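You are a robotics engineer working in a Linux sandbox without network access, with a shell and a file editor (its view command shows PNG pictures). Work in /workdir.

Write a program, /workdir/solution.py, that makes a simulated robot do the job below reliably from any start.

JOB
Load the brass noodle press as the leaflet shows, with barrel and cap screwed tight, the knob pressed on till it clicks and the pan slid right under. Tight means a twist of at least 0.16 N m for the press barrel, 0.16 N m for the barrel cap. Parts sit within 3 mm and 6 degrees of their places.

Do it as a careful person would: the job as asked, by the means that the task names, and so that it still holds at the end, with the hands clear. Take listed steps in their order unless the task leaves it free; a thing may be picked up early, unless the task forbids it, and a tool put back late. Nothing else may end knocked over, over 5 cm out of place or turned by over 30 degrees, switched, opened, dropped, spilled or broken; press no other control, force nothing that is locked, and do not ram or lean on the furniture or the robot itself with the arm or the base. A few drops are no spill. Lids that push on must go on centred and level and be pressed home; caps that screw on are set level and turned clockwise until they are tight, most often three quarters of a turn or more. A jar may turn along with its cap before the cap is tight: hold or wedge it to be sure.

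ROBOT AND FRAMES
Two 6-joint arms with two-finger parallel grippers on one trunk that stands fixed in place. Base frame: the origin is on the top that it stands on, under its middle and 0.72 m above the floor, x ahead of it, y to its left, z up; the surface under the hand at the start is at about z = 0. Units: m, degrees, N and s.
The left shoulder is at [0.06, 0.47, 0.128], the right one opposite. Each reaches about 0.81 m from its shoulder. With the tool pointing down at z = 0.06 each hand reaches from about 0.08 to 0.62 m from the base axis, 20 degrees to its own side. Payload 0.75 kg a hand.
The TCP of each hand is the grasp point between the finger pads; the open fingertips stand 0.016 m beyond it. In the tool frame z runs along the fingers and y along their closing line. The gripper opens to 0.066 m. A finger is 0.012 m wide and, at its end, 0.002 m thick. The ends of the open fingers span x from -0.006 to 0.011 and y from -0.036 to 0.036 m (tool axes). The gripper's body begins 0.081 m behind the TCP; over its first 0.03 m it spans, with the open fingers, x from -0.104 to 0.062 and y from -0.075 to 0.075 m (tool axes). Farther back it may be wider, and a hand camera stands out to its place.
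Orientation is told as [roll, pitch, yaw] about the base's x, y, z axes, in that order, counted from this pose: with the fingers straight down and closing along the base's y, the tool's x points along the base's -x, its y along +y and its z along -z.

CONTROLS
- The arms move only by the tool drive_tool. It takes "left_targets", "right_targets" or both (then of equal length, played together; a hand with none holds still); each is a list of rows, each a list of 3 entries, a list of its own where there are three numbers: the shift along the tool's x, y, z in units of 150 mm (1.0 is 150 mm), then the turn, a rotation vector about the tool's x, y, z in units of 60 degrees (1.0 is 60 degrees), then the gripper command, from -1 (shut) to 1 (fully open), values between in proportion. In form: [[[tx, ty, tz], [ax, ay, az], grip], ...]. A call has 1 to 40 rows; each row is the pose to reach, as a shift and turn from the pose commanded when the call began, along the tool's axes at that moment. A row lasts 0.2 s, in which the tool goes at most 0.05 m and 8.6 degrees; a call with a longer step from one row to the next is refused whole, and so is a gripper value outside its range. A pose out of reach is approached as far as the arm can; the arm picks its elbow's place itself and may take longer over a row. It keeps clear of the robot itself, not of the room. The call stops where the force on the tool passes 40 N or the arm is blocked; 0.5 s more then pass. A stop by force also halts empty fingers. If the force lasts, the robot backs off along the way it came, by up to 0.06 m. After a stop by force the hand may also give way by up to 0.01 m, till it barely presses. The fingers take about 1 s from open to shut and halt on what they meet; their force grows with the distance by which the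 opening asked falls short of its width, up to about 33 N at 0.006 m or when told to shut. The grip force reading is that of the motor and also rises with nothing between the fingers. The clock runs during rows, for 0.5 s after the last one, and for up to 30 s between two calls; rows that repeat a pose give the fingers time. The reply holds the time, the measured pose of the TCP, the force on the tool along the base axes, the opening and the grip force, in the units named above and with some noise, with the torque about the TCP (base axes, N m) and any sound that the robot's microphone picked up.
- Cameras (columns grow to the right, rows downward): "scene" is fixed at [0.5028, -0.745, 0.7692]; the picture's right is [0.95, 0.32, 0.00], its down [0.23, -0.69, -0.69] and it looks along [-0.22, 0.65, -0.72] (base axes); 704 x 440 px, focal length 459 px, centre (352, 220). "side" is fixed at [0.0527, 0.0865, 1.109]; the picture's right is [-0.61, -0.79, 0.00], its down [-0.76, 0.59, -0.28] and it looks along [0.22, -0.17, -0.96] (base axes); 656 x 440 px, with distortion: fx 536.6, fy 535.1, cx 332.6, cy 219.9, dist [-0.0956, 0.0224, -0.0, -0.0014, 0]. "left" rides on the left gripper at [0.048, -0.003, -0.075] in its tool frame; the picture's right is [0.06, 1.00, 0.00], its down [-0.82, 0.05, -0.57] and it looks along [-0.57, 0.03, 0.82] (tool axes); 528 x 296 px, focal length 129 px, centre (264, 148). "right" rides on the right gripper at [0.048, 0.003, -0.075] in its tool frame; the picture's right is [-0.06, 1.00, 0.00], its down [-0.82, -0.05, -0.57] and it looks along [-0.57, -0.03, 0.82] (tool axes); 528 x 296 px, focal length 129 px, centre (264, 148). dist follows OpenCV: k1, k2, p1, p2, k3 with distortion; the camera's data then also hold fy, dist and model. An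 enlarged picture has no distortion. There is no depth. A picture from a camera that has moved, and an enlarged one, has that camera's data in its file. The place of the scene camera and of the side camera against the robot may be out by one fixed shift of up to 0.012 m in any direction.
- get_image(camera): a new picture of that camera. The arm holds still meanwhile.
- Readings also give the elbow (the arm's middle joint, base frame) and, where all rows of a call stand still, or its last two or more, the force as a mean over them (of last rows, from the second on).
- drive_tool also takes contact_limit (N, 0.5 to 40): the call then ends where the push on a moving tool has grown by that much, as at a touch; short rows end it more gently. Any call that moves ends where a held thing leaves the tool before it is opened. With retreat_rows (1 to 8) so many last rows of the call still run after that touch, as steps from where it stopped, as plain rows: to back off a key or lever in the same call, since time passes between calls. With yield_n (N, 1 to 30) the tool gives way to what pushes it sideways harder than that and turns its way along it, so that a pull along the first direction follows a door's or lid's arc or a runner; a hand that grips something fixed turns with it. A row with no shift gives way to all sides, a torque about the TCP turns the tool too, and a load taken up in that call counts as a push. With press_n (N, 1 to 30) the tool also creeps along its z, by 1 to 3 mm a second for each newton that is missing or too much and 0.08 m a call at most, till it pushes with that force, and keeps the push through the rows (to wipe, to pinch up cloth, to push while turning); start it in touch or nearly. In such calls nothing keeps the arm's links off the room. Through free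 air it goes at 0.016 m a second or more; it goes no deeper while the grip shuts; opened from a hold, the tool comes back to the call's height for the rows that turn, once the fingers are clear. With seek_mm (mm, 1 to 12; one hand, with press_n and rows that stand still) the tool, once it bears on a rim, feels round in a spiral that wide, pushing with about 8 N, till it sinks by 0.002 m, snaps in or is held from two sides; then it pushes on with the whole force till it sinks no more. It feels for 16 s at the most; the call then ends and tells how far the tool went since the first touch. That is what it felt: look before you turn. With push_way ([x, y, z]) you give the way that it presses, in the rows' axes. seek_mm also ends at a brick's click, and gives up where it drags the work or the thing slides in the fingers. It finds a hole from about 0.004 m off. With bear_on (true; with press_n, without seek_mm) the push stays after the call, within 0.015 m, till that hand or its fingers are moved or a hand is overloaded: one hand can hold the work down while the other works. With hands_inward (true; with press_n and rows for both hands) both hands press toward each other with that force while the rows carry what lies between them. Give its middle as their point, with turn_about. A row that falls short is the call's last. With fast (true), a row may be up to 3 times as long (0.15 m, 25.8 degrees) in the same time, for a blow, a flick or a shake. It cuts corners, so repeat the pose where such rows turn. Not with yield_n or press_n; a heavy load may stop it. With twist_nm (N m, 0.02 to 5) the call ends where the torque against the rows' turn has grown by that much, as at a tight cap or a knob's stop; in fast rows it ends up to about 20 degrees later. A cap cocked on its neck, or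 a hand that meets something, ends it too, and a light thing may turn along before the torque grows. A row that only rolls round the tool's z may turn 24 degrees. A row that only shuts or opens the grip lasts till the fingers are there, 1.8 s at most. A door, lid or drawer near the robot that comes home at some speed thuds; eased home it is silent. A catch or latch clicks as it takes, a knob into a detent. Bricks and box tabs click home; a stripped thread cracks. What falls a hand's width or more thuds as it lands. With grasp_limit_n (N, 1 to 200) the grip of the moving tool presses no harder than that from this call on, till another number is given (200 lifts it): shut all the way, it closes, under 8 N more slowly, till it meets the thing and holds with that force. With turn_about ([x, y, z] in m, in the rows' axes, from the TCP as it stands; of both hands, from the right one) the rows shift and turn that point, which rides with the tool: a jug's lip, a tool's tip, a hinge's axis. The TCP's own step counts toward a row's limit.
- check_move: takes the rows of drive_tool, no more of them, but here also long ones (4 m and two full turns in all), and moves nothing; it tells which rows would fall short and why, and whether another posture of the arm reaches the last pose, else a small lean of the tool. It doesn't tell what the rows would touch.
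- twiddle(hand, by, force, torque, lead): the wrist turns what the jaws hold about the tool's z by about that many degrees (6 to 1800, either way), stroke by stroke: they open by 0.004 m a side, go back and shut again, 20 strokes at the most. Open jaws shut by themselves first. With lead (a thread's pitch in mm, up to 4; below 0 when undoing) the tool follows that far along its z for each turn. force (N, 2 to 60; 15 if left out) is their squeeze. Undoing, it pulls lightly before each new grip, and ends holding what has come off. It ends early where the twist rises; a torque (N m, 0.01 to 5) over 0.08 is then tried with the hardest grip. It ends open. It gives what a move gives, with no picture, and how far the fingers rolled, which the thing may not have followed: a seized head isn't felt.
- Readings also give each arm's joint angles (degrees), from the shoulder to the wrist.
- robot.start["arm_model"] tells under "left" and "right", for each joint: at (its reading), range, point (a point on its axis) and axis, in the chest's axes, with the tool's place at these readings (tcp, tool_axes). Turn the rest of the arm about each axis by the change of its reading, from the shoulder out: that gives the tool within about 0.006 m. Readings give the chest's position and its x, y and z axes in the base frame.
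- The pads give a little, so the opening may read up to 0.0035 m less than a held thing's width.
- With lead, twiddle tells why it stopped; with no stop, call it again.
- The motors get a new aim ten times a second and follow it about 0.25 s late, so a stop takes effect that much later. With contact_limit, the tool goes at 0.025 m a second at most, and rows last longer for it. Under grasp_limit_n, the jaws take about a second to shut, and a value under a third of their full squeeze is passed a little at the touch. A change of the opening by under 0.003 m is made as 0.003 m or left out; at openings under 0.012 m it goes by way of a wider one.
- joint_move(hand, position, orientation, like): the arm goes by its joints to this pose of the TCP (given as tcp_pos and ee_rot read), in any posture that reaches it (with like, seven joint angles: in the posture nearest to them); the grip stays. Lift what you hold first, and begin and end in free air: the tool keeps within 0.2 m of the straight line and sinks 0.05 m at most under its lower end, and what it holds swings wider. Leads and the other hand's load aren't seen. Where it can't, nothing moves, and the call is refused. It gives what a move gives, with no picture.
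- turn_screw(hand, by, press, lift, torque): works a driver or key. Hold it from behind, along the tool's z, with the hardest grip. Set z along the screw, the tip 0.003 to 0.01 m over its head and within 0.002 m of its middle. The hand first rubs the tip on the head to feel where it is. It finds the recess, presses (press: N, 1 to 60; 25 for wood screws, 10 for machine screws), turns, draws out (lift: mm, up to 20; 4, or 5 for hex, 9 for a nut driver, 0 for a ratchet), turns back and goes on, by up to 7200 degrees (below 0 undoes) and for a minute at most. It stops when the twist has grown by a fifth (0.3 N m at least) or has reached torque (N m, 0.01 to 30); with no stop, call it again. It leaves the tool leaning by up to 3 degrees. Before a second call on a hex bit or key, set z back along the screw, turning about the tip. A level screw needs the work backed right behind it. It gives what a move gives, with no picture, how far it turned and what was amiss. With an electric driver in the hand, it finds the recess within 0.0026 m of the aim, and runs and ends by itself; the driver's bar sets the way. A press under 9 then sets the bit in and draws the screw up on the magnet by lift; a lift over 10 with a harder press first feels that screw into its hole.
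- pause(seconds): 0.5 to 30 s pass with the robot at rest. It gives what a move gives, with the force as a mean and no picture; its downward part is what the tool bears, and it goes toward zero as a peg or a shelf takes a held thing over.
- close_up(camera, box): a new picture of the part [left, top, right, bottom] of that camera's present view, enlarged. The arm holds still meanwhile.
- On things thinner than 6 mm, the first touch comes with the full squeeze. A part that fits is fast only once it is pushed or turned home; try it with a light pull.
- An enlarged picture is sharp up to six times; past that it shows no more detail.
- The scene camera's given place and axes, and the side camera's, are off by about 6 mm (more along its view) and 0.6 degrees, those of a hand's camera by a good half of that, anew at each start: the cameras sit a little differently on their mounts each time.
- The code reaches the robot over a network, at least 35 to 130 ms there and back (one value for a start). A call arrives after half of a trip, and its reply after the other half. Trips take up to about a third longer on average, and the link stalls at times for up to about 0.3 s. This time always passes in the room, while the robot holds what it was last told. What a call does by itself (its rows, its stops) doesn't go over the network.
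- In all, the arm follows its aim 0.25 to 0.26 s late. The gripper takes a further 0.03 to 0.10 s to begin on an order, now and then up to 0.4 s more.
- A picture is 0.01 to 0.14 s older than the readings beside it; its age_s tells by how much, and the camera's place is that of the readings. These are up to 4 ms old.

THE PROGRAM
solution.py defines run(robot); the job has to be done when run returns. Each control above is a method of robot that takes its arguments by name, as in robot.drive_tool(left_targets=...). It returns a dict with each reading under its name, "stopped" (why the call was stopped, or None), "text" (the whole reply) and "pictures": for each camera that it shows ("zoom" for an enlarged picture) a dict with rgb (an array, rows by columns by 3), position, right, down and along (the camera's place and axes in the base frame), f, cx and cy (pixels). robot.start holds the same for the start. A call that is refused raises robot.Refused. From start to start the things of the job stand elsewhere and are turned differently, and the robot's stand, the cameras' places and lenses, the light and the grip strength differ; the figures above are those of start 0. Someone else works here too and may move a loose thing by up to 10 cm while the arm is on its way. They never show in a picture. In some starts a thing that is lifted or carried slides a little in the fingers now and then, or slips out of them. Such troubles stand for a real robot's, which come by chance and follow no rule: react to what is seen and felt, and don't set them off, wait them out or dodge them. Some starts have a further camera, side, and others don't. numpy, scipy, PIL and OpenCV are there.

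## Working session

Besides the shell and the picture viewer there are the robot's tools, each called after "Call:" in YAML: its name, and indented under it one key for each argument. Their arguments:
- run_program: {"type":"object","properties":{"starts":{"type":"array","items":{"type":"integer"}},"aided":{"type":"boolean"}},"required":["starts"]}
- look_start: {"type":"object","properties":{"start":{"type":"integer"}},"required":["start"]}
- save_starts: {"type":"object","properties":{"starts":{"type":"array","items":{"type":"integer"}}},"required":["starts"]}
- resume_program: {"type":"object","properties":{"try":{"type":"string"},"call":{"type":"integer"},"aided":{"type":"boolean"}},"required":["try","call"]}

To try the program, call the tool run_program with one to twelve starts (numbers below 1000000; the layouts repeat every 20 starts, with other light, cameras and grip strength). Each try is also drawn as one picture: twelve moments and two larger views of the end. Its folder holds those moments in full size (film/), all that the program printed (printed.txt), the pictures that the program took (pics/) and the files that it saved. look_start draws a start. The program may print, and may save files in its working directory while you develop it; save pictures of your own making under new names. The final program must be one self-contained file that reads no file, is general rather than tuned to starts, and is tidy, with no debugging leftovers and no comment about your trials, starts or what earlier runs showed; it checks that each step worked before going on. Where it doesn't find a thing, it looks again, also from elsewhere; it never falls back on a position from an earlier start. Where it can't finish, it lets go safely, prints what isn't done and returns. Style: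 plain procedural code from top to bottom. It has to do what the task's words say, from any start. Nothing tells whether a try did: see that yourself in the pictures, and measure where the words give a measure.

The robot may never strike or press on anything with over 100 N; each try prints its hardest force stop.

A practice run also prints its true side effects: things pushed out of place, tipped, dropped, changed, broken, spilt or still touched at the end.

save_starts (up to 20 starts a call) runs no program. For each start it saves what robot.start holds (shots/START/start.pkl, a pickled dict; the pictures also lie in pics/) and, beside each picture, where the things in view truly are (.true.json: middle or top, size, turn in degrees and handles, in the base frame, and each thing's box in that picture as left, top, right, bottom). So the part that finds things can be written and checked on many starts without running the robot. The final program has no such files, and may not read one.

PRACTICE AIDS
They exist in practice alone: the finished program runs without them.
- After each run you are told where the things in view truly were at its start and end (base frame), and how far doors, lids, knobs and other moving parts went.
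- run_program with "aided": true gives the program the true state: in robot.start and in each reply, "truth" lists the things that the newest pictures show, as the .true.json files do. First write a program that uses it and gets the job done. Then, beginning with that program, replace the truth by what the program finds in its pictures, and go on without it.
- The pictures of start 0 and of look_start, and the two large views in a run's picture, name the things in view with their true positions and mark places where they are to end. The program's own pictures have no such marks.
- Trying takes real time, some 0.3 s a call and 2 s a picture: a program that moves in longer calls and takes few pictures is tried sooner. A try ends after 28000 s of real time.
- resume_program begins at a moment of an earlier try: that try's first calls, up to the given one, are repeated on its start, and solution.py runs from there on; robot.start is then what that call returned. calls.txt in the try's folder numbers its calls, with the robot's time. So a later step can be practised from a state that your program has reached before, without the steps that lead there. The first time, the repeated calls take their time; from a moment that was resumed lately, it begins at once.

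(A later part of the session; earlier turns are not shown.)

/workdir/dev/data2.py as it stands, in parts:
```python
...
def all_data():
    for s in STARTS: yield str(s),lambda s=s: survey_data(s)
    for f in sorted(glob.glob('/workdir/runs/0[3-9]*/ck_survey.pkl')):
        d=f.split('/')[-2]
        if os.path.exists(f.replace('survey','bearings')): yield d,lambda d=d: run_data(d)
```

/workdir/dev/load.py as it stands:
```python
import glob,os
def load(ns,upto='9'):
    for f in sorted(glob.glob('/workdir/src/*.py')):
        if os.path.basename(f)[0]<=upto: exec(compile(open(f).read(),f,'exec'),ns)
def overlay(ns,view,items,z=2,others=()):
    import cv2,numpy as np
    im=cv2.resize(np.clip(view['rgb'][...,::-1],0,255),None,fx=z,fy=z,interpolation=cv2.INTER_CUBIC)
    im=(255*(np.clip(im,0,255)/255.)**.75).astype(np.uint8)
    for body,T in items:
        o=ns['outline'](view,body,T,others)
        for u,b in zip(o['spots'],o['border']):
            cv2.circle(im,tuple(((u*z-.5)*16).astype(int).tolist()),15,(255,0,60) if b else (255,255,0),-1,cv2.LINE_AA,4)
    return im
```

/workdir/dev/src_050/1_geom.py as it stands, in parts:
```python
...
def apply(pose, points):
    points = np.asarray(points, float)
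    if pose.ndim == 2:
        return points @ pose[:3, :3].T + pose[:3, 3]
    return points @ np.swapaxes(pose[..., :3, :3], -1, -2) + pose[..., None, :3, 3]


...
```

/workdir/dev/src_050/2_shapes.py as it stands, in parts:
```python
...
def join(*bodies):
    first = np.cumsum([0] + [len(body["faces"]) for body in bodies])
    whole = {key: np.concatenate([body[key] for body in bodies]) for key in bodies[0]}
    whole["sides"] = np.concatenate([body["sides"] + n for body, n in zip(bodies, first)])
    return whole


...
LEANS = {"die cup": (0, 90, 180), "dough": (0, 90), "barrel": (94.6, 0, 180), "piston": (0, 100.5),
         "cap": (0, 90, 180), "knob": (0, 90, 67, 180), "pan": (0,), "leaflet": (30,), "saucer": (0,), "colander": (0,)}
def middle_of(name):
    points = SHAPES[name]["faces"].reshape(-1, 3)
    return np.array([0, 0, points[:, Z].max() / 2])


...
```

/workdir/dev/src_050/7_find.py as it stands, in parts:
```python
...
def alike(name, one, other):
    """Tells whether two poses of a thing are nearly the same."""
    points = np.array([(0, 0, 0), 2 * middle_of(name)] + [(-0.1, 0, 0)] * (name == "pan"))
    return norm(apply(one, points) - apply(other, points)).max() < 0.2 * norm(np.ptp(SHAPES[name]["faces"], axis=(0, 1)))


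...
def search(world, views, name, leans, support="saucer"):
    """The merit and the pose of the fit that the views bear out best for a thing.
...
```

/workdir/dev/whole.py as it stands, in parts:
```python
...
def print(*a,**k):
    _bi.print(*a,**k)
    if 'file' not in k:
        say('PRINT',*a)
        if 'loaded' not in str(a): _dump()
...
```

Call:
run_program:
  starts: [75,76,77]
  aided: true

```text
start 75: the program ran to its end; ended at 840 s after 827 calls; force stops 0; side effects: none; picture: runs/053_start75/film.png
truly, at the start (base frame, m): die cup middle [0.174, -0.209, 0.009], turned 70.0 degrees; pandan dough middle [0.465, 0.039, 0.023], turned 88.0 degrees; piston middle [0.239, -0.025, 0.044], turned -68.0 degrees; catch pan middle [0.454, -0.352, 0.02], turned -6.0 degrees; press barrel middle [0.368, 0.134, 0.026], turned 117.0 degrees; barrel cap middle [0.368, -0.193, 0.009], turned -115.0 degrees; push knob middle [0.052, -0.241, 0.016], turned 31.0 degrees; flat dough saucer middle [0.29, 0.25, 0.003], turned -90.0 degrees; leaflet middle [0.606, -0.03, 0.133], turned -91.0 degrees
truly, at the end (base frame, m): die cup middle [0.38, -0.05, 0.099], turned 60.0 degrees; pandan dough middle [0.38, -0.051, 0.116], turned 59.0 degrees; piston middle [0.38, -0.05, 0.182], turned -93.0 degrees; catch pan middle [0.352, -0.049, 0.034], turned -90.0 degrees; press barrel middle [0.38, -0.05, 0.13], turned 32.0 degrees; barrel cap middle [0.38, -0.05, 0.169], turned -119.0 degrees; push knob middle [0.38, -0.05, 0.23], turned -81.0 degrees; flat dough saucer middle [0.29, 0.25, 0.003], turned -90.0 degrees
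Setback: the dough is not where it was.
The press is loaded.

start 76: the program ran to its end; ended at 764 s after 782 calls; force stops 0; side effects: none; picture: runs/053_start76/film.png
truly, at the start (base frame, m): die cup middle [0.395, 0.425, 0.009], turned 52.0 degrees; pandan dough middle [0.361, 0.249, 0.023], turned -111.0 degrees; piston middle [0.461, -0.173, 0.044], turned -147.0 degrees; catch pan middle [0.333, -0.15, 0.02], turned 18.0 degrees; press barrel middle [0.471, 0.264, 0.026], turned -97.0 degrees; barrel cap middle [0.186, -0.022, 0.009], turned -159.0 degrees; push knob middle [0.217, -0.208, 0.016], turned -115.0 degrees; flat dough saucer middle [0.24, 0.4, 0.003], turned -90.0 degrees; leaflet middle [0.628, 0.13, 0.133], turned -92.0 degrees
truly, at the end (base frame, m): die cup middle [0.33, 0.1, 0.099], turned 16.0 degrees; pandan dough middle [0.331, 0.099, 0.116], turned -137.0 degrees; piston middle [0.33, 0.1, 0.182], turned -115.0 degrees; catch pan middle [0.301, 0.1, 0.034], turned -90.0 degrees; press barrel middle [0.33, 0.1, 0.13], turned -159.0 degrees; barrel cap middle [0.33, 0.1, 0.169], turned -142.0 degrees; push knob middle [0.33, 0.1, 0.23], turned -99.0 degrees; flat dough saucer middle [0.24, 0.4, 0.003], turned -90.0 degrees
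The press is loaded.

start 77: the program ran to its end; ended at 825 s after 793 calls; force stops 0; side effects: none; picture: runs/053_start77/film.png
truly, at the start (base frame, m): die cup middle [0.223, -0.023, 0.009], turned 110.0 degrees; pandan dough middle [0.298, 0.063, 0.023], turned -41.0 degrees; piston middle [0.356, -0.229, 0.044], turned -149.0 degrees; catch pan middle [0.405, -0.398, 0.02], turned 19.0 degrees; press barrel middle [0.51, 0.113, 0.026], turned 38.0 degrees; barrel cap middle [0.235, -0.167, 0.009], turned -109.0 degrees; push knob middle [0.147, -0.158, 0.016], turned -67.0 degrees; flat dough saucer middle [0.29, 0.25, 0.003], turned -90.0 degrees; leaflet middle [0.672, -0.086, 0.133], turned -89.0 degrees
truly, at the end (base frame, m): die cup middle [0.38, -0.049, 0.099], turned 96.0 degrees; pandan dough middle [0.38, -0.05, 0.116], turned -50.0 degrees; piston middle [0.38, -0.05, 0.182], turned -124.0 degrees; catch pan middle [0.352, -0.049, 0.034], turned -90.0 degrees; press barrel middle [0.38, -0.05, 0.13], turned 88.0 degrees; barrel cap middle [0.38, -0.05, 0.169], turned -137.0 degrees; push knob middle [0.38, -0.05, 0.23], turned -71.0 degrees; flat dough saucer middle [0.29, 0.25, 0.003], turned -90.0 degrees
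The press is loaded.
```

```bash
cd /workdir; cat dev/t12.out dev/t7.out; for r in runs/053*; do echo == $r; grep -h "AIM\|WATCH\|ROD\|PLAN\|PRINT\|heard\|STOPPED\|RESYNC\|REFUSED" $r/log.txt | sed -E 's/ +/ /g' | cut -c1-150; done | head -150
```

```text
20 | barrel 0.71 vs 0.55 11s | cap 0.82 vs 0.00 2s | die cup 0.56 vs 0.00 1s | knob 0.81 vs 0.00 1s | saucer 0.79 vs 0.41 3s | dough 0.83 vs 0.00 1s
21 | barrel 0.69 vs 0.53 11s | cap 0.82 vs 0.13 2s | die cup 0.54 vs 0.00 1s | knob 0.81 vs 0.00 2s | saucer 0.66 vs 0.38 3s | dough 0.77 vs 0.25 2s
2 | barrel 0.80 vs 0.56 14s | cap 0.85 vs 0.15 3s | die cup 0.62 vs 0.00 3s | knob 0.85 vs 0.00 2s | saucer 0.62 vs 0.19 3s | dough 0.82 vs 0.00 2s
23 | barrel 0.85 vs 0.63 14s | cap 0.82 vs 0.16 4s | die cup 0.60 vs 0.00 2s | knob 0.82 vs 0.00 1s | saucer 0.72 vs 0.35 5s | dough 0.82 vs 0.00 1s
24 | barrel 0.79 vs 0.60 9s | cap 0.83 vs 0.00 1s | die cup 0.57 vs 0.65 2s | knob 0.84 vs 0.00 1s | saucer 0.67 vs 0.40 6s | dough 0.81 vs 0.00 2s
25 | barrel 0.70 vs 0.54 9s | cap 0.82 vs 0.17 2s | die cup 0.60 vs 0.00 1s | knob 0.84 vs 0.00 1s | saucer 0.66 vs 0.31 5s | dough 0.82 vs 0.00 1s
27 | barrel 0.74 vs 0.51 12s | cap 0.83 vs 0.13 2s | die cup 0.56 vs 0.00 1s | knob 0.85 vs 0.00 1s | saucer 0.68 vs 0.32 2s | dough 0.81 vs 0.25 3s
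26 | barrel 0.74 vs 0.60 13s | cap 0.67 vs 0.24 3s | die cup 0.56 vs 0.00 2s | knob 0.77 vs 0.00 1s | saucer 0.62 vs 0.28 6s | dough 0.00 vs 0.69 1s
28 | barrel 0.77 vs 0.58 7s | cap 0.77 vs 0.00 2s | die cup 0.49 vs 0.00 2s | knob 0.75 vs 0.00 1s | saucer 0.70 vs 0.22 4s | dough 0.79 vs 0.13 6s
29 | barrel 0.78 vs 0.56 14s | cap 0.83 vs 0.17 6s | die cup 0.54 vs 0.00 2s | knob 0.79 vs 0.00 1s | saucer 0.59 vs 0.29 5s | dough 0.76 vs 0.00 1s
30 | barrel 0.76 vs 0.59 10s | cap 0.77 vs 0.00 1s | die cup 0.39 vs 0.00 1s | knob 0.79 vs 0.00 1s | saucer 0.62 vs 0.26 4s | dough 0.00 vs 0.55 1s
31 | barrel 0.72 vs 0.54 12s | cap 0.83 vs 0.14 4s | die cup 0.54 vs 0.00 2s | knob 0.83 vs 0.00 1s | saucer 0.66 vs 0.34 5s | dough 0.83 vs 0.17 2s
32 | barrel 0.00 vs 0.73 10s | cap 0.83 vs 0.53 6s | die cup 0.52 vs 0.55 4s | knob 0.87 vs 0.00 1s | saucer 0.65 vs 0.27 2s | dough 0.78 vs 0.00 2s
33 | barrel 0.78 vs 0.62 10s | cap 0.81 vs 0.55 3s | die cup 0.00 vs 0.65 2s | knob 0.85 vs 0.00 3s | saucer 0.64 vs 0.26 5s | dough 0.75 vs 0.00 1s
34 | barrel 0.71 vs 0.47 16s | cap 0.84 vs 0.00 1s | die cup 0.53 vs 0.00 1s | knob 0.79 vs 0.00 1s | saucer 0.70 vs 0.29 21s | dough 0.83 vs 0.00 13s
35 | barrel 0.80 vs 0.57 36s | cap 0.85 vs 0.16 20s | die cup 0.60 vs 0.00 10s | knob 0.83 vs 0.00 7s | saucer 0.66 vs 0.39 10s | dough 0.79 vs 0.00 1s
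36 | barrel 0.68 vs 0.54 34s | cap 0.77 vs 0.17 11s | die cup 0.49 vs 0.00 1s | knob 0.75 vs 0.00 1s | saucer 0.61 vs 0.40 3s | dough 0.76 vs 0.00 2s
37 | barrel 0.73 vs 0.55 10s | cap 0.84 vs 0.14 5s | die cup 0.55 vs 0.00 4s | knob 0.82 vs 0.00 3s | saucer 0.68 vs 0.30 7s | dough 0.81 vs 0.00 1s
38 | barrel 0.78 vs 0.57 17s | cap 0.84 vs 0.11 4s | die cup 0.52 vs 0.00 2s | knob 0.85 vs 0.00 1s | saucer 0.68 vs 0.32 3s | dough 0.77 vs 0.00 1s
39 | barrel 0.69 vs 0.52 12s | cap 0.82 vs 0.13 3s | die cup 0.48 vs 0.00 1s | knob 0.78 vs 0.00 3s | saucer 0.66 vs 0.32 4s | dough 0.80 vs 0.00 1s
034_start42 | barrel 0.84 vs 0.61 12s | cap 0.82 vs 0.16 4s | die cup 0.61 vs 0.00 1s | knob 0.85 vs 0.00 1s | saucer 0.79 vs 0.42 3s | dough 0.81 vs 0.00 1s
035_start40 | barrel 0.73 vs 0.57 10s | cap 0.85 vs 0.11 3s | die cup 0.52 vs 0.00 2s | knob 0.84 vs 0.00 2s | saucer 0.73 vs 0.36 4s | dough 0.80 vs 0.00 2s
035_start41 | barrel 0.73 vs 0.46 11s | cap 0.72 vs 0.16 3s | die cup 0.57 vs 0.00 2s | knob 0.75 vs 0.00 2s | saucer 0.72 vs 0.34 5s | dough 0.78 vs 0.00 1s
035_start43 | barrel 0.77 vs 0.54 11s | cap 0.84 vs 0.15 4s | die cup 0.53 vs 0.00 1s | knob 0.85 vs 0.00 3s | saucer 0.61 vs 0.34 4s | dough 0.83 vs 0.00 1s
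035_start44 | barrel 0.81 vs 0.58 14s | cap 0.83 vs 0.12 4s | die cup 0.51 vs 0.00 2s | knob 0.85 vs 0.00 1s | saucer 0.77 vs 0.34 3s | dough 0.83 vs 0.00 1s
037_start41 | barrel 0.73 vs 0.45 12s | cap 0.71 vs 0.14 2s | die cup 0.55 vs 0.00 1s | knob 0.73 vs 0.00 2s | saucer 0.71 vs 0.31 5s | dough 0.78 vs 0.00 2s
037_start43 | barrel 0.77 vs 0.54 12s | cap 0.83 vs 0.12 2s | die cup 0.51 vs 0.00 2s | knob 0.85 vs 0.00 1s | saucer 0.61 vs 0.35 5s | dough 0.83 vs 0.00 1s
037_start49 | barrel 0.77 vs 0.58 13s | cap 0.86 vs 0.14 3s | die cup 0.61 vs 0.00 1s | knob 0.81 vs 0.00 1s | saucer 0.64 vs 0.29 7s | dough 0.80 vs 0.00 1s
037_start50 | barrel 0.76 vs 0.57 15s | cap 0.78 vs 0.14 2s | die cup 0.57 vs 0.00 4s | knob 0.81 vs 0.00 3s | saucer 0.64 vs 0.29 2s | dough 0.00 vs 0.45 1s
046_start61 | barrel 0.74 vs 0.55 13s | cap 0.82 vs 0.16 8s | die cup 0.56 vs 0.00 3s | knob 0.80 vs 0.00 1s | saucer 0.67 vs 0.23 5s | dough 0.80 vs 0.00 1s
046_start64 | barrel 0.56 vs 0.49 18s | cap 0.62 vs 0.09 4s | die cup 0.43 vs 0.00 3s | knob 0.69 vs 0.00 2s | saucer 0.58 vs 0.40 3s | dough 0.00 vs 0.41 1s
046_start65 | barrel 0.64 vs 0.51 8s | cap 0.83 vs 0.13 6s | die cup 0.51 vs 0.00 2s | knob 0.80 vs 0.00 2s | saucer 0.74 vs 0.41 4s | dough 0.78 vs 0.00 1s
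046_start66 | barrel 0.74 vs 0.58 13s | cap 0.85 vs 0.00 3s | die cup 0.52 vs 0.00 1s | knob 0.80 vs 0.00 2s | saucer 0.64 vs 0.26 2s | dough 0.70 vs 0.00 1s
046_start68 | barrel 0.75 vs 0.60 11s | cap 0.83 vs 0.14 1s | die cup 0.55 vs 0.00 1s | knob 0.83 vs 0.00 1s | saucer 0.73 vs 0.29 1s | dough 0.78 vs 0.27 3s
046_start67 | barrel 0.74 vs 0.54 12s | cap 0.84 vs 0.00 1s | die cup 0.46 vs 0.00 1s | knob 0.85 vs 0.00 1s | saucer 0.70 vs 0.35 3s | dough 0.83 vs 0.00 1s
048_start66 | barrel 0.75 vs 0.58 16s | cap 0.85 vs 0.00 4s | die cup 0.51 vs 0.00 2s | knob 0.80 vs 0.00 1s | saucer 0.66 vs 0.34 3s | dough 0.75 vs 0.00 2s
048_start71 | barrel 0.74 vs 0.55 15s | cap 0.82 vs 0.13 4s | die cup 0.48 vs 0.00 3s | knob 0.82 vs 0.00 1s | saucer 0.76 vs 0.28 5s | dough 0.75 vs 0.00 1s
049_start60 | barrel 0.71 vs 0.55 14s | cap 0.84 vs 0.14 3s | die cup 0.58 vs 0.00 2s | knob 0.82 vs 0.00 1s | saucer 0.66 vs 0.32 4s | dough 0.80 vs 0.00 3s
049_start71 | barrel 0.73 vs 0.56 13s | cap 0.80 vs 0.14 3s | die cup 0.47 vs 0.14 3s | knob 0.80 vs 0.00 1s | saucer 0.79 vs 0.28 7s | dough 0.77 vs 0.00 1s
050_start61 | barrel 0.75 vs 0.55 14s | cap 0.83 vs 0.16 3s | die cup 0.57 vs 0.00 3s | knob 0.83 vs 0.00 3s | saucer 0.67 vs 0.21 3s | dough 0.80 vs 0.00 2s
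050_start60 | barrel 0.71 vs 0.55 17s | cap 0.83 vs 0.14 5s | die cup 0.57 vs 0.00 3s | knob 0.80 vs 0.00 1s | saucer 0.69 vs 0.32 4s | dough 0.80 vs 0.00 1s
050_start63 | barrel 0.73 vs 0.58 12s | cap 0.85 vs 0.13 4s | die cup 0.53 vs 0.00 2s | knob 0.83 vs 0.00 1s | saucer 0.59 vs 0.32 7s | dough 0.75 vs 0.13 1s
050_start72 | barrel 0.00 vs 0.74 16s | cap 0.82 vs 0.43 7s | die cup 0.58 vs 0.49 6s | knob 0.83 vs 0.00 1s | saucer 0.63 vs 0.46 4s | dough 0.79 vs 0.12 2s
050_start73 | barrel 0.73 vs 0.60 13s | cap 0.80 vs 0.12 4s | die cup 0.57 vs 0.00 2s | knob 0.80 vs 0.00 4s | saucer 0.65 vs 0.36 6s | dough 0.81 vs 0.00 1s
050_start74 | barrel 0.69 vs 0.50 16s | cap 0.81 vs 0.23 2s | die cup 0.59 vs 0.00 1s | knob 0.83 vs 0.00 1s | saucer 0.80 vs 0.26 3s | dough 0.83 vs 0.00 1s
20 | all 0.65 vs 0.23 17s | noside 0.64 vs 0.18 14s
21 | all 0.61 vs 0.15 17s | noside 0.62 vs 0.15 15s
23 | all 0.66 vs 0.20 15s | noside 0.65 vs 0.13 14s
2 | all 0.64 vs 0.17 16s | noside 0.60 vs 0.11 15s
25 | all 0.60 vs 0.20 17s | noside 0.53 vs 0.33 13s
24 | all 0.62 vs 0.34 19s | noside 0.60 vs 0.35 14s
26 | all 0.56 vs 0.23 14s | noside 0.54 vs 0.20 13s
27 | all 0.68 vs 0.16 16s | noside 0.66 vs 0.19 13s
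28 | all 0.60 vs 0.20 14s | noside 0.56 vs 0.18 11s
29 | all 0.53 vs 0.17 16s | noside 0.47 vs 0.12 14s
30 | all 0.52 vs 0.25 15s | noside 0.51 vs 0.22 12s
31 | all 0.64 vs 0.22 17s | noside 0.64 vs 0.10 9s
32 | all 0.68 vs 0.22 15s | noside 0.66 vs 0.24 13s
33 | all 0.59 vs 0.24 14s | noside 0.56 vs 0.25 11s
34 | all 0.71 vs 0.29 14s | noside 0.69 vs 0.29 11s
35 | all 0.70 vs 0.10 13s | noside 0.69 vs 0.18 12s
36 | all 0.55 vs 0.15 12s | noside 0.52 vs 0.10 12s
37 | all 0.63 vs 0.13 16s | noside 0.63 vs 0.08 12s
38 | all 0.68 vs 0.07 20s | noside 0.69 vs 0.07 14s
39 | all 0.67 vs 0.19 17s | noside 0.61 vs 0.27 11s
034_start42 | all 0.69 vs 0.24 14s | noside 0.67 vs 0.21 13s
035_start40 | all 0.63 vs 0.26 18s | noside 0.58 vs 0.15 10s
035_start41 | all 0.66 vs 0.23 13s | noside 0.66 vs 0.23 13s
035_start43 | all 0.67 vs 0.33 17s | noside 0.66 vs 0.16 11s
035_start44 | all 0.66 vs 0.29 16s | noside 0.63 vs 0.28 15s
037_start41 | all 0.66 vs 0.26 21s | noside 0.66 vs 0.26 12s
037_start43 | all 0.64 vs 0.30 15s | noside 0.63 vs 0.24 12s
037_start49 | all 0.64 vs 0.14 20s | noside 0.62 vs 0.14 11s
037_start50 | all 0.67 vs 0.29 23s | noside 0.66 vs 0.27 17s
046_start61 | all 0.59 vs 0.23 19s | noside 0.55 vs 0.23 12s
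046_start64 | all 0.42 vs 0.22 19s | noside 0.51 vs 0.22 18s
046_start65 | all 0.51 vs 0.22 20s | noside 0.52 vs 0.16 13s
046_start66 | all 0.62 vs 0.25 14s | noside 0.60 vs 0.17 11s
046_start67 | all 0.67 vs 0.27 14s | noside 0.66 vs 0.22 13s
046_start68 | all 0.58 vs 0.19 15s | noside 0.56 vs 0.12 14s
048_start66 | all 0.66 vs 0.25 16s | noside 0.63 vs 0.20 10s
048_start71 | all 0.64 vs 0.20 14s | noside 0.64 vs 0.20 13s
049_start60 | all 0.61 vs 0.24 17s | noside 0.58 vs 0.26 12s
049_start71 | all 0.64 vs 0.15 16s | noside 0.63 vs 0.22 16s
050_start60 | all 0.60 vs 0.27 19s | noside 0.58 vs 0.23 11s
050_start61 | all 0.60 vs 0.24 16s | noside 0.54 vs 0.24 11s
050_start63 | all 0.67 vs 0.32 14s | noside 0.65 vs 0.22 12s
050_start72 | all 0.64 vs 0.31 17s | noside 0.63 vs 0.22 13s
050_start73 | all 0.55 vs 0.14 12s | noside 0.50 vs 0.14 11s
050_start74 | all 0.69 vs 0.25 10s | noside 0.70 vs 0.28 7s
multiprocessing.pool.RemoteTraceback: 
"""
Traceback (most recent call last):
  File "/workdir/dev/t7.py", line 8, in job
    V,w,T=get()
          ~~~^^
  File "/workdir/dev/data2.py", line 41, in <lambda>
    if os.path.exists(f.replace('survey','bearings')): yield d,lambda d=d: run_data(d)
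                                                                           ~~~~~~~~^^^
  File "/workdir/dev/data2.py", line 33, in run_data
    P=pictures_of(d); ks=[k for k in P if n<k<=n2][:(3*len(w['cameras'])+8)*steps]
  File "/workdir/dev/data2.py", line 5, in pictures_of
    calls=[int(l.split()[0]) for l in open(d+'/calls.txt') if 'close_up' in l]
                                      ~~~~^^^^^^^^^^^^^^^^
FileNotFoundError: [Errno 2] No such file or directory: '/workdir/runs/053_start75/calls.txt'
"""

The above exception was the direct cause of the following exception:

Traceback (most recent call last):
  File "/workdir/dev/t7.py", line 22, in <module>
    with mp.Pool(2) as p: p.map(job,range(len(DATA)),1)
                          ~~~~~^^^^^^^^^^^^^^^^^^^^^^^^
FileNotFoundError: [Errno 2] No such file or directory: '/workdir/runs/053_start75/calls.txt'
== runs/053_start75
[52 61s] PLAN die cup right 20 7.499999999999999 None 0.9s
[75 114s] WATCH left tilt 48 [-71.77 116.22 213.83]
[79 114s] AIM die cup views 4 est [ -0.01 -0.47 129.55] 1.0 true [ 0. 0. 129.] 1 rod 
[86 118s] AIM die cup views 4 est [ -1.57 -0.86 110.63] 0.8 true [ -2. -1. 110.] 0 rod 
[100 127s] AIM die cup views 4 est [ 1.19 -0.01 98.62] 0.3 true [ 1. 0. 99.] 0 rod 
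[108 142s] PLAN dough left 23 29.999999999999996 None 0.7s
[112 149s] PRINT Setback: the dough is not where it was.
[137 180s] PLAN dough left 22 22.5 None 0.6s
[161 213s] WATCH right tilt 48 [ -80.98 -107.2 221.79]
[165 213s] AIM dough views 4 est [ -3.39 1.47 153.42] 0.4 true [ -3. 1. 153.] 0 rod 
[172 217s] AIM dough views 4 est [ 0.31 0.59 133.68] 0.8 true [ 0. 1. 133.] 0 rod 
[184 224s] AIM dough views 4 est [ -0.25 0. 118.12] 0.3 true [ 0. 0. 117.] 1 rod 
[192 239s] PLAN barrel left 10 -67.5 None 0.6s
[218 271s] WATCH right tilt 48 [ -78.85 -108.95 214.11]
[222 271s] AIM barrel views 4 est [ 0.9 -0.73 200.43] 0.8 true [ 1. 0. 199.] 0 rod 
[229 275s] AIM barrel views 4 est [ -0.21 0.97 173.82] 1.8 true [ 0. 2. 171.] 1 rod 
[240 282s] AIM barrel views 4 est [ 0.38 -0.38 161.33] 0.7 true [ 1. 0. 160.] 0 rod 
[244 282s] AIM barrel views 4 est [ 0.44 -0.38 160.68] 0.8 true [ 1. 0. 160.] 0 rod 
[251 287s] AIM barrel views 4 est [ 0.62 0.39 144.39] 1.6 true [ 1. 1. 144.] 1 rod 
[266 297s] AIM barrel views 4 est [ -0.09 -0.43 136.64] 0.9 true [ 0. 0. 136.] 0 rod 
[390 426s] PLAN piston right 22 22.5 None 0.9s
[416 455s] WATCH left tilt 48 [-69.68 116.04 287.88]
[420 455s] AIM piston views 4 est [ 1.86 -1.47 236.47] 0.2 true [ 2. -1. 236.] 1 rod 
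[427 459s] AIM piston views 4 est [ 0.12 -0.82 219.93] 1.0 true [ 0. -1. 219.] 1 rod 
[443 470s] AIM piston views 4 est [ 0.11 0.15 185.14] 1.8 true [ 0. 0. 184.] 1 rod 
[451 484s] PLAN cap right 22 22.5 None 0.7s
[474 511s] WATCH left tilt 48 [-71.48 115.53 287.87]
[478 511s] AIM cap views 4 est [ 0.52 2.49 255.54] 1.5 true [ -1. 1. 256.] 0 rod [ 0. 0. 182.]
[485 515s] AIM cap views 4 est [ -0.71 -0.94 230.45] 0.3 true [ -1. -2. 230.] 2 rod [ 0. 0. 182.]
[498 523s] AIM cap views 4 est [ -1.02 -0.17 212.29] 0.7 true [ -1. -1. 212.] 2 rod [ -1. 0. 182.]
[502 523s] AIM cap views 4 est [ -1.07 -0.02 212.45] 0.5 true [ -1. -1. 213.] 2 rod [ -1. 0. 182.]
[509 528s] AIM cap views 4 est [ 0.05 0.01 183.49] 0.1 true [ 0. -1. 183.] 1 rod [ -1. 0. 182.]
[524 538s] AIM cap views 4 est [ 0.15 0.94 175.58] 1.2 true [ 0. 0. 175.] 0 rod [ 0. 0. 182.]
[643 660s] PLAN knob right 22 22.5 None 0.4s
[680 702s] ROD tip [ 0.07 -0.34 225.97] lean 0.2 truth ([0.38, -0.051, 0.182], 0, -93.0)
[684 702s] AIM knob views 4 est [ -1.06 0.64 264.62] 0.9 true [ -1. -1. 265.] 0 rod [ 0. -1. 182.]
[690 706s] AIM knob views 4 est [ -0.83 -1.8 247.28] 0.3 true [ -1. -3. 247.] 2 rod [ 0. -1. 182.]
[703 714s] AIM knob views 4 est [ 0.04 -0.77 231.15] 0.8 true [ 0. -1. 231.] 1 rod [ 0. -1. 182.]
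[706 718s] <drive_tool> heard: snap keys=['heard']
[715 738s] PLAN pan right 15 -29.999999999999996 None 0.3s
[742 771s] AIM pan views 3 est [-130.61 -1.73 69.31] 0.6 true [-131. -1. 70.] 1 rod 
[746 773s] AIM pan views 3 est [-129.84 -1.89 48.49] 0.6 true [-130. -1. 50.] 1 rod 
[750 774s] AIM pan views 3 est [-130.11 -2.02 41.04] 0.5 true [-130. -1. 42.] 1 rod 
[765 785s] AIM pan views 3 est [-80.36 -0.48 37.03] 0.9 true [-81. 0. 38.] 1 rod 
[798 812s] AIM pan views 3 est [-54.84 -1.67 34.61] 1.3 true [-54. -2. 34.] 0 rod 
[809 820s] AIM pan views 3 est [-29.46 -0.1 34.85] 0.9 true [-29. 0. 35.] 2 rod 
[813 822s] AIM pan views 3 est [-28.53 0.85 41.16] 2.4 true [-28. 0. 40.] 1 rod 
[827 840s] PRINT The press is loaded.
== runs/053_start76
[52 61s] PLAN die cup left 19 0.0 None 0.7s
[74 114s] WATCH right tilt 49 [ -57.02 -120.54 217.94]
[78 114s] AIM die cup views 4 est [ -1.09 1.26 127.27] 1.7 true [ -1. 1. 127.] 1 rod 
[87 120s] AIM die cup views 4 est [ -0.83 0.41 111.66] 1.6 true [ -1. 0. 111.] 2 rod 
[100 128s] AIM die cup views 4 est [ 0.12 -0.54 98.93] 0.3 true [-0. 0. 99.] 0 rod 
[108 140s] PLAN dough left 19 0.0 None 0.8s
[132 169s] WATCH right tilt 49 [ -56.69 -120.85 228.32]
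[136 169s] AIM dough views 4 est [ 0.2 -0.48 151.73] 1.1 true [ 1. 0. 151.] 2 rod 
[144 173s] AIM dough views 4 est [ -0.93 1.45 134.35] 1.3 true [ -1. 1. 134.] 1 rod 
[161 184s] AIM dough views 4 est [ -0.01 0.13 118.28] 0.2 true [ -0. -1. 117.] 1 rod 
[169 197s] PLAN barrel left 11 -59.99999999999999 None 0.7s
[196 232s] WATCH right tilt 55 [ 15.91 -147.22 202.27]
[200 232s] AIM barrel views 4 est [ -0.73 -0.87 198.76] 0.7 true [ -1. -1. 198.] 0 rod 
[208 237s] AIM barrel views 4 est [ 0.73 0.18 175.16] 0.2 true [ 1. 0. 175.] 1 rod 
[221 245s] AIM barrel views 4 est [ 0.2 0. 161.28] 1.0 true [ -0. 0. 161.] 1 rod 
[225 245s] AIM barrel views 4 est [ 0.23 0.02 161.05] 1.0 true [ -0. 0. 160.] 1 rod 
[232 249s] AIM barrel views 4 est [ -0.64 0.11 144.89] 0.2 true [ -1. 0. 145.] 1 rod 
[244 257s] AIM barrel views 4 est [ -0.17 0.05 136.54] 0.5 true [ -0. 0. 136.] 0 rod 
[364 380s] PLAN piston right 25 45.0 None 0.5s
[389 407s] WATCH left tilt 49 [-79.82 111.7 287.2 ]
[393 407s] AIM piston views 4 est [ -3.88 3.42 237. ] 1.1 true [ -4. 3. 236.] 1 rod 
[399 410s] AIM piston views 4 est [ 0.63 -1.54 219.95] 0.4 true [ 1. -2. 219.] 0 rod 
[416 421s] AIM piston views 4 est [ 0.3 -0.88 182.31] 0.2 true [ -0. -1. 182.] 0 rod 
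[424 435s] PLAN cap left 20 7.499999999999999 None 1.2s
[448 464s] WATCH right tilt 48 [ -56.34 -117.49 290.02]
[452 464s] AIM cap views 4 est [ 4.05 -0.44 255.63] 1.2 true [ 4. 0. 256.] 0 rod [ 1. 0. 182.]
[458 467s] AIM cap views 4 est [ -0.14 1.68 228.52] 0.5 true [ -0. 2. 229.] 1 rod [ 1. 0. 182.]
[471 474s] AIM cap views 4 est [ 0.51 -0.08 209.57] 0.4 true [ -0. 0. 210.] 1 rod [ 1. 0. 182.]
[475 474s] AIM cap views 4 est [ 0.46 0.17 209.87] 0.2 true [ -0. 0. 210.] 1 rod [ 1. 0. 182.]
[482 480s] AIM cap views 4 est [ 0.1 0.32 184.16] 0.3 true [ -0. 1. 184.] 0 rod [ -0. 0. 182.]
[495 488s] AIM cap views 4 est [ 0.05 0.12 175.33] 0.2 true [ -0. 0. 175.] 0 rod [ -0. 0. 182.]
[612 603s] PLAN knob left 25 45.0 None 0.6s
[651 643s] ROD tip [ 0.11 0.44 225.89] lean 0.1 truth ([0.33, 0.101, 0.182], 0, -114.0)
[655 643s] AIM knob views 4 est [ 1.44 0.65 259.26] 0.5 true [ 1. 2. 260.] 2 rod [ -0. 1. 182.]
[663 648s] AIM knob views 4 est [ 0.1 0.71 247.08] 1.1 true [ 1. 1. 248.] 1 rod [ -0. 1. 182.]
[676 656s] AIM knob views 4 est [ 0.38 1. 231.98] 1.5 true [ 1. 1. 232.] 1 rod [ -0. 1. 182.]
[678 660s] <drive_tool> heard: snap keys=['heard']
[687 677s] PLAN pan right 18 -7.499999999999999 None 0.2s
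[716 709s] AIM pan views 3 est [-134.82 -0.2 66.04] 3.2 true [-134. 0. 69.] 2 rod 
[724 714s] AIM pan views 3 est [-130.23 -2.34 47. ] 1.4 true [-130. -2. 49.] 2 rod 
[732 719s] AIM pan views 3 est [-133.5 -2.3 32.96] 0.6 true [-133. -2. 37.] 2 rod 
[747 729s] AIM pan views 3 est [-82.17 1.24 34.53] 0.2 true [-83. 1. 37.] 1 rod 
[758 738s] AIM pan views 3 est [-53.58 0.02 31.49] 0.8 true [-54. 0. 35.] 1 rod 
[766 743s] AIM pan views 3 est [-29.24 1.5 34.45] 1.4 true [-30. 1. 37.] 2 rod 
[770 746s] AIM pan views 3 est [-27.48 1.4 44.3 ] 0.5 true [-28. 1. 46.] 0 rod 
[782 764s] PRINT The press is loaded.
== runs/053_start77
[52 65s] PLAN die cup right 20 7.499999999999999 None 1.0s
[74 121s] WATCH left tilt 48 [-66.91 116.16 213.32]
[78 121s] AIM die cup views 4 est [ 2.07 -3.13 130.75] 0.2 true [ 2. -3. 130.] 1 rod 
[85 125s] AIM die cup views 4 est [ -0.8 -0.21 109.61] 0.2 true [ -1. 0. 109.] 1 rod 
[96 132s] AIM die cup views 4 est [ 0.62 0.52 98.77] 0.9 true [ 0. 1. 99.] 0 rod 
[104 146s] PLAN dough left 22 22.5 None 0.9s
[128 177s] WATCH right tilt 48 [ -79.68 -108.86 221.92]
[132 177s] AIM dough views 4 est [ 1.34 2. 155.37] 0.2 true [ 1. 2. 155.] 1 rod 
[139 181s] AIM dough views 4 est [ -0.47 1.5 135.16] 0.7 true [ 0. 2. 135.] 2 rod 
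[153 191s] AIM dough views 4 est [ -0.43 -0.06 117.63] 0.3 true [ 0. 0. 117.] 2 rod 
[161 206s] PLAN barrel left 10 -67.5 None 0.4s
[187 241s] WATCH right tilt 48 [ -77.57 -111.31 211.34]
[191 241s] AIM barrel views 4 est [ 2.35 3.04 193.91] 3.2 true [ 2. 4. 193.] 3 rod 
[197 244s] AIM barrel views 4 est [ 0.78 0.63 177.72] 0.5 true [ 0. 1. 177.] 0 rod 
[209 253s] AIM barrel views 4 est [ -0.22 1.09 161.35] 0.9 true [ 0. 1. 161.] 1 rod 
[213 253s] AIM barrel views 4 est [ -0.22 0.99 160.75] 0.7 true [ -1. 1. 161.] 0 rod 
[220 258s] AIM barrel views 4 est [ 0.86 0.85 145.4 ] 0.7 true [ 0. 1. 145.] 0 rod 
[234 268s] AIM barrel views 4 est [ 0.38 0.22 135.98] 1.2 true [ 0. 0. 136.] 0 rod 
[360 403s] PLAN piston right 22 22.5 None 0.6s
[386 432s] WATCH left tilt 49 [-67.48 116.92 286.74]
[390 432s] AIM piston views 4 est [ -0.25 0.73 236.65] 0.2 true [ 0. 1. 236.] 0 rod 
[398 437s] AIM piston views 4 est [ -1.07 -0.72 219.97] 1.0 true [ -1. -1. 219.] 1 rod 
[414 449s] AIM piston views 4 est [ 0.84 -0.33 184.36] 0.8 true [ 1. 0. 183.] 1 rod 
[422 463s] PLAN cap right 22 22.5 None 0.8s
[444 491s] WATCH left tilt 48 [-71.22 115.47 286.07]
[448 491s] AIM cap views 4 est [ -0.03 3.87 254.75] 1.6 true [ -1. 3. 255.] 1 rod [ 1. 0. 182.]
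[455 495s] AIM cap views 4 est [ -0.29 -1.17 230.49] 1.5 true [ -1. -2. 229.] 2 rod [ 1. 0. 182.]
[468 504s] AIM cap views 4 est [ 0.52 -0.66 212.25] 0.0 true [ 0. -1. 212.] 1 rod [ 0. 0. 182.]
[472 504s] AIM cap views 4 est [ 0.45 -1.02 212.84] 0.4 true [ 0. -1. 213.] 1 rod [ 0. 0. 182.]
[479 510s] AIM cap views 4 est [ 0.59 0.3 184.44] 0.4 true [ 0. 0. 184.] 1 rod [ 0. 0. 182.]
[493 520s] AIM cap views 4 est [ 0.31 0.34 175.86] 0.5 true [ 0. 0. 175.] 0 rod [ 0. 0. 182.]
[610 645s] PLAN knob right 22 22.5 None 0.7s
[645 683s] ROD tip [ 1.44 -0.97 226.13] lean 1.2 truth ([0.381, -0.051, 0.182], 0, -121.0)
[649 683s] AIM knob views 4 est [ 1.93 -0.33 266.56] 1.3 true [ 1. -1. 267.] 0 rod [ 1. -1. 182.]
[656 688s] AIM knob views 4 est [ 0.85 -1.46 247.37] 0.4 true [ 0. -2. 248.] 2 rod [ 1. -1. 182.]
[669 697s] AIM knob views 4 est [ 0.76 -0.64 231.36] 0.9 true [ 0. -1. 231.] 1 rod [ 1. -1. 182.]
[672 702s] <drive_tool> heard: snap keys=['heard']
[681 721s] PLAN pan right 15 -29.999999999999996 None 0.2s
[707 751s] AIM pan views 3 est [-132.34 -0.76 67.18] 1.1 true [-131. 0. 68.] 1 rod 
[715 757s] AIM pan views 3 est [-133.01 -4.53 50.41] 0.7 true [-131. -3. 52.] 1 rod 
[719 759s] AIM pan views 3 est [-133.09 -4.55 45.96] 1.1 true [-131. -3. 47.] 0 rod 
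[733 769s] AIM pan views 3 est [-82. -1.63 42.04] 0.4 true [-82. -1. 43.] 1 rod 
[765 797s] AIM pan views 3 est [-53.31 -0.36 33.8 ] 1.3 true [-53. 0. 34.] 0 rod 
[775 804s] AIM pan views 3 est [-29.35 -0.48 34.31] 0.6 true [-29. 0. 35.] 2 rod 
[779 806s] AIM pan views 3 est [-28.31 1.14 40.06] 0.3 true [-28. 1. 41.] 1 rod 
[793 825s] PRINT The press is loaded.
```

```bash
cd /workdir/dev && cat data2.py && cat > t15.py <<'EOF'
from data2 import *
import data
def job(item):
    tag,get=DATA[item]
    V,w,T=get(); out=tag+' T:'+','.join(k[:3] for k in T)
    w['things']={'stand':w['things']['stand']}
    for name in ["leaflet", "colander", "barrel", "cap", "die cup", "knob", "saucer", "dough", "pan", "piston"]:
        m,P=search(w,V,name,LEANS[name] if name=='dough' else LEANS[name][:1])
        if m>0.34: w['things'][name]=P
        if name in T and P is not None:
            d=(apply(P,middle_of(name))-apply(T[name],middle_of(name)))*1000
            out+='\n   %s %.2f %s off %s axis %s vs %s'%(name,m,alike(name,P,T[name]),d.round(0),P[:3,2].round(2),T[name][:3,2].round(2))
        else: out+='\n   %s %.2f %s'%(name,m,None if P is None else P[:3,3].round(3))
    print(out,flush=True)
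DATA=[d for d in all_data() if d[0] in sys.argv[1].split(',')]
import multiprocessing as mp
cv2.setNumThreads(1)
with mp.Pool(2) as p: p.map(job,range(len(DATA)),1)
EOF
python3 t15.py 24,32,33,050_start72
```

```text
from data import *
import os,cv2
def pictures_of(d):
    fs=sorted(glob.glob(d+'/pics/*_zoom.png'),key=lambda f:int(os.path.basename(f).split('_')[0]))
    calls=[int(l.split()[0]) for l in open(d+'/calls.txt') if 'close_up' in l]
    return dict(zip(calls,fs))
def load_pic(f):
    p=json.load(open(f[:-4]+'.json')); p['rgb']=cv2.imread(f)[...,::-1].copy(); return p
def view_from(w,start,f):
    p=load_pic(f)
    for c in w['cameras']:
        if norm(np.array(p['position'])-start['pictures'][c]['position'])<0.001:
            return dict(view_of(p,w['cameras'][c][0],w['cameras'][c][1],robot_covers(w)),tag=c)
    best=None
    for h,arm in w['arms'].items():
        tool=told_pose(p)@inv(arm['camera']); read=joints_for(arm,tool)
        cost=-slack(arm,read+arm['offsets']).clip(max=0)*10+norm(tool[:3,3]-arm['shoulder'])
        if best is None or cost<best[0]: best=cost,arm,read
    _,arm,read=best
    tool=tool_at(arm,read+arm['offsets'])
    return dict(view_of(p,tool@arm['camera']@arm['mount'],arm['cast'],robot_covers(w,arm)+[(fingers(OPEN),tool)]),tag=arm['hand'],file=f)
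def layout_truth(s):
    truth={}
    for f in glob.glob(f'/workdir/shots/{s%20}/pics/*.true.json'):
        for t in json.load(open(f))['things']: truth.setdefault(t['name'],t)
    T={n:true_pose(n,truth[t]) for n,t in NAMES.items() if t in truth}
    return T
STANDS={0:(.38,.05),1:(.18,-.05),2:(.33,0),3:(.33,.1),4:(.38,-.05),5:(.33,0),6:(.33,0),7:(.33,-.05),8:(.28,-.05),9:(.33,-.05),10:(.33,0),11:(.33,-.05),12:(.33,0),13:(.38,-.05),14:(.38,-.05),15:(.38,-.05),16:(.33,.1),17:(.38,-.05),18:(.33,0),19:(.33,0)}
def run_data(d,steps=1):
    d='/workdir/runs/'+d; s=int(d.split('start')[1])
    w,n,start=pickle.load(open(d+'/ck_bearings.pkl','rb'))
    n2=pickle.load(open(d+'/ck_survey.pkl','rb'))[1]
    P=pictures_of(d); ks=[k for k in P if n<k<=n2][:(3*len(w['cameras'])+8)*steps]
    V=[view_from(w,start,P[k]) for k in ks]
    fix=w['things']['stand']@shift(-STANDS[s%20][0],-STANDS[s%20][1],0)
    return V,w,{k:fix@T for k,T in layout_truth(s).items()}
def all_data():
    for s in STARTS: yield str(s),lambda s=s: survey_data(s)
    for f in sorted(glob.glob('/workdir/runs/0[3-9]*/ck_survey.pkl')):
        d=f.split('/')[-2]
        if os.path.exists(f.replace('survey','bearings')): yield d,lambda d=d: run_data(d)
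24 T:die,dou,bar,pis,cap,kno,pan,lea,col,sau
   leaflet 0.71 True off [1. 6. 2.] axis [ 0.49 -0.01  0.87] vs [ 0.5  -0.02  0.87]
   colander 0.42 True off [ 0.  3. -1.] axis [-0. -0.  1.] vs [0. 0. 1.]
   barrel 0.79 True off [ 2.  5. -0.] axis [-0.71 -0.7  -0.08] vs [-0.72 -0.69 -0.09]
   cap 0.83 True off [ 2.  4. -0.] axis [-0. -0.  1.] vs [0. 0. 1.]
   die cup 0.57 True off [ 2.  5. -0.] axis [0. 0. 1.] vs [0. 0. 1.]
   knob 0.84 True off [ 3.  5. -1.] axis [-0. -0.  1.] vs [0. 0. 1.]
   saucer 0.67 True off [2. 4. 0.] axis [0. 0. 1.] vs [0. 0. 1.]
   dough 0.81 True off [ 2.  5. -0.] axis [-0. -0.  1.] vs [0. 0. 1.]
   pan 0.61 True off [ 5.  6. -0.] axis [ 0. -0.  1.] vs [0. 0. 1.]
   piston 0.62 True off [3. 6. 1.] axis [-0.  0.  1.] vs [0. 0. 1.]
32 T:die,dou,bar,pis,cap,kno,pan,lea,col,sau
   leaflet 0.70 True off [1. 3. 2.] axis [0.49 0.05 0.87] vs [0.5  0.04 0.87]
   colander 0.41 True off [-3. -0. -1.] axis [-0.  0.  1.] vs [0. 0. 1.]
   barrel 0.73 False off [ 1.  2. -0.] axis [ 0.94 -0.32 -0.08] vs [ 0.32  0.94 -0.09]
   cap 0.83 True off [ 3.  0. -1.] axis [ 0. -0.  1.] vs [0. 0. 1.]
   die cup 0.52 True off [ 1.  1. -1.] axis [0. 0. 1.] vs [0. 0. 1.]
   knob 0.87 True off [ 3.  0. -1.] axis [-0.  0.  1.] vs [0. 0. 1.]
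   saucer 0.65 True off [ 1.  2. -0.] axis [-0.  0.  1.] vs [0. 0. 1.]
   dough 0.78 True off [ 2.  1. -1.] axis [-0. -0.  1.] vs [0. 0. 1.]
   pan 0.52 True off [ 3.  3. -0.] axis [-0. -0.  1.] vs [0. 0. 1.]
   piston 0.68 True off [3. 1. 0.] axis [-0. -0.  1.] vs [0. 0. 1.]
33 T:die,dou,bar,pis,cap,kno,pan,lea,sau
   leaflet 0.69 True off [10. -6.  3.] axis [0.49 0.   0.87] vs [0.5  0.01 0.87]
   colander 0.43 [0.69 0.38 0.  ]
   barrel 0.78 True off [13. -3.  0.] axis [ 1.   -0.01 -0.08] vs [ 1.    0.   -0.09]
   cap 0.81 True off [11. -2. -1.] axis [-0.  0.  1.] vs [0. 0. 1.]
   die cup 0.54 False off [12. -1. -1.] axis [0. 0. 1.] vs [0. 0. 1.]
   knob 0.85 True off [10. -3. -2.] axis [-0.  0.  1.] vs [0. 0. 1.]
   saucer 0.64 True off [13. -2. -1.] axis [-0. -0.  1.] vs [0. 0. 1.]
   dough 0.75 True off [12. -1. -1.] axis [-0. -0.  1.] vs [0. 0. 1.]
   pan 0.54 True off [ 8. -3. -1.] axis [-0.  0.  1.] vs [0. 0. 1.]
   piston 0.59 True off [12. -5.  0.] axis [-0.  0.  1.] vs [0. 0. 1.]
050_start72 T:die,dou,bar,pis,cap,kno,pan,lea,sau
   leaflet 0.71 True off [-1.  1.  2.] axis [0.48 0.05 0.87] vs [0.5  0.05 0.87]
   colander 0.50 [0.61 0.44 0.  ]
   barrel 0.74 False off [ 2. -0. -2.] axis [ 0.94 -0.33 -0.08] vs [ 0.32  0.94 -0.09]
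   cap 0.82 True off [ 0. -1. -1.] axis [0. 0. 1.] vs [0. 0. 1.]
   die cup 0.58 True off [ 1. -0. -2.] axis [0. 0. 1.] vs [0. 0. 1.]
   knob 0.83 True off [ 0. -1. -1.] axis [-0.  0.  1.] vs [0. 0. 1.]
   saucer 0.63 True off [ 3.  0. -2.] axis [ 0. -0.  1.] vs [0. 0. 1.]
   dough 0.79 True off [ 1. -0. -1.] axis [-0. -0.  1.] vs [0. 0. 1.]
   pan 0.58 True off [ 0.  1. -0.] axis [-0. -0.  1.] vs [0. 0. 1.]
   piston 0.64 True off [ 0. -0.  0.] axis [-0. -0.  1.] vs [0. 0. 1.]
```

```bash
cd /workdir && for s in $(seq 0 19); do ls shots/$s/pics | grep -q side || echo -n "$s "; done; echo; python3 - <<'EOF'
import pickle,glob
for f in sorted(glob.glob('/workdir/runs/0*/ck_bearings.pkl')):
    w=pickle.load(open(f,'rb'))[0]
    if 'side' not in w['cameras']: print('no side',f)
EOF
for r in runs/053* ; do echo == $r; grep -h "stroke" $r/log.txt | sed -E 's/ +/ /g'; done; awk 'length>120{print FILENAME": "FNR": "length}' src/*.py
```

```text
== runs/053_start75
[305 341s] stroke 315 deg, twist max 0.10 last [0.1 0.08 0.08 0.09 0.1 ]
[334 370s] stroke 315 deg, twist max 0.09 last [0.06 0.08 0.09 0.09 0.07]
[363 399s] stroke 315 deg, twist max 0.11 last [0.07 0.07 0.09 0.06 0.05]
[388 420s] stroke 186 deg, twist max 0.48 last [0.32 0.35 0.38 0.37 0.48]
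[562 581s] stroke 315 deg, twist max 0.11 last [0.11 0.11 0.08 0.06 0.1 ]
[591 609s] stroke 315 deg, twist max 0.10 last [0.09 0.08 0.06 0.07 0.08]
[619 635s] stroke 315 deg, twist max 0.11 last [0.07 0.07 0.1 0.06 0.08]
[641 654s] stroke 156 deg, twist max 0.58 last [0.33 0.35 0.39 0.38 0.58]
== runs/053_start76
[283 303s] stroke 315 deg, twist max 0.09 last [0.08 0.08 0.06 0.09 0.08]
[311 329s] stroke 315 deg, twist max 0.09 last [0.05 0.03 0.07 0.03 0.07]
[341 357s] stroke 315 deg, twist max 0.10 last [0.05 0.05 0.1 0.04 0.08]
[362 374s] stroke 141 deg, twist max 0.64 last [0.32 0.35 0.38 0.38 0.64]
[532 527s] stroke 315 deg, twist max 0.09 last [0.06 0.09 0.07 0.08 0.05]
[561 553s] stroke 315 deg, twist max 0.12 last [0.09 0.11 0.06 0.06 0.12]
[589 580s] stroke 315 deg, twist max 0.08 last [0.04 0.05 0.04 0.05 0.03]
[610 597s] stroke 144 deg, twist max 0.46 last [0.16 0.33 0.35 0.38 0.46]
== runs/053_start77
[273 314s] stroke 315 deg, twist max 0.11 last [0.07 0.07 0.09 0.08 0.07]
[301 343s] stroke 315 deg, twist max 0.11 last [0.08 0.05 0.08 0.1 0.09]
[332 374s] stroke 315 deg, twist max 0.09 last [0.09 0.06 0.08 0.07 0.06]
[358 397s] stroke 144 deg, twist max 0.54 last [0.33 0.35 0.4 0.38 0.54]
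[531 563s] stroke 315 deg, twist max 0.12 last [0.05 0.08 0.07 0.04 0.07]
[560 592s] stroke 315 deg, twist max 0.11 last [0.08 0.09 0.07 0.06 0.07]
[588 620s] stroke 315 deg, twist max 0.11 last [0.05 0.07 0.1 0.06 0.09]
[608 638s] stroke 144 deg, twist max 0.49 last [0.17 0.34 0.36 0.39 0.49]
src/7_find.py: 28: 122
src/7_find.py: 65: 123
src/7_find.py: 141: 121
src/7_find.py: 200: 128
src/8_handle.py: 76: 121
src/8_handle.py: 186: 122
src/9_job.py: 14: 121
src/9_job.py: 102: 122
```

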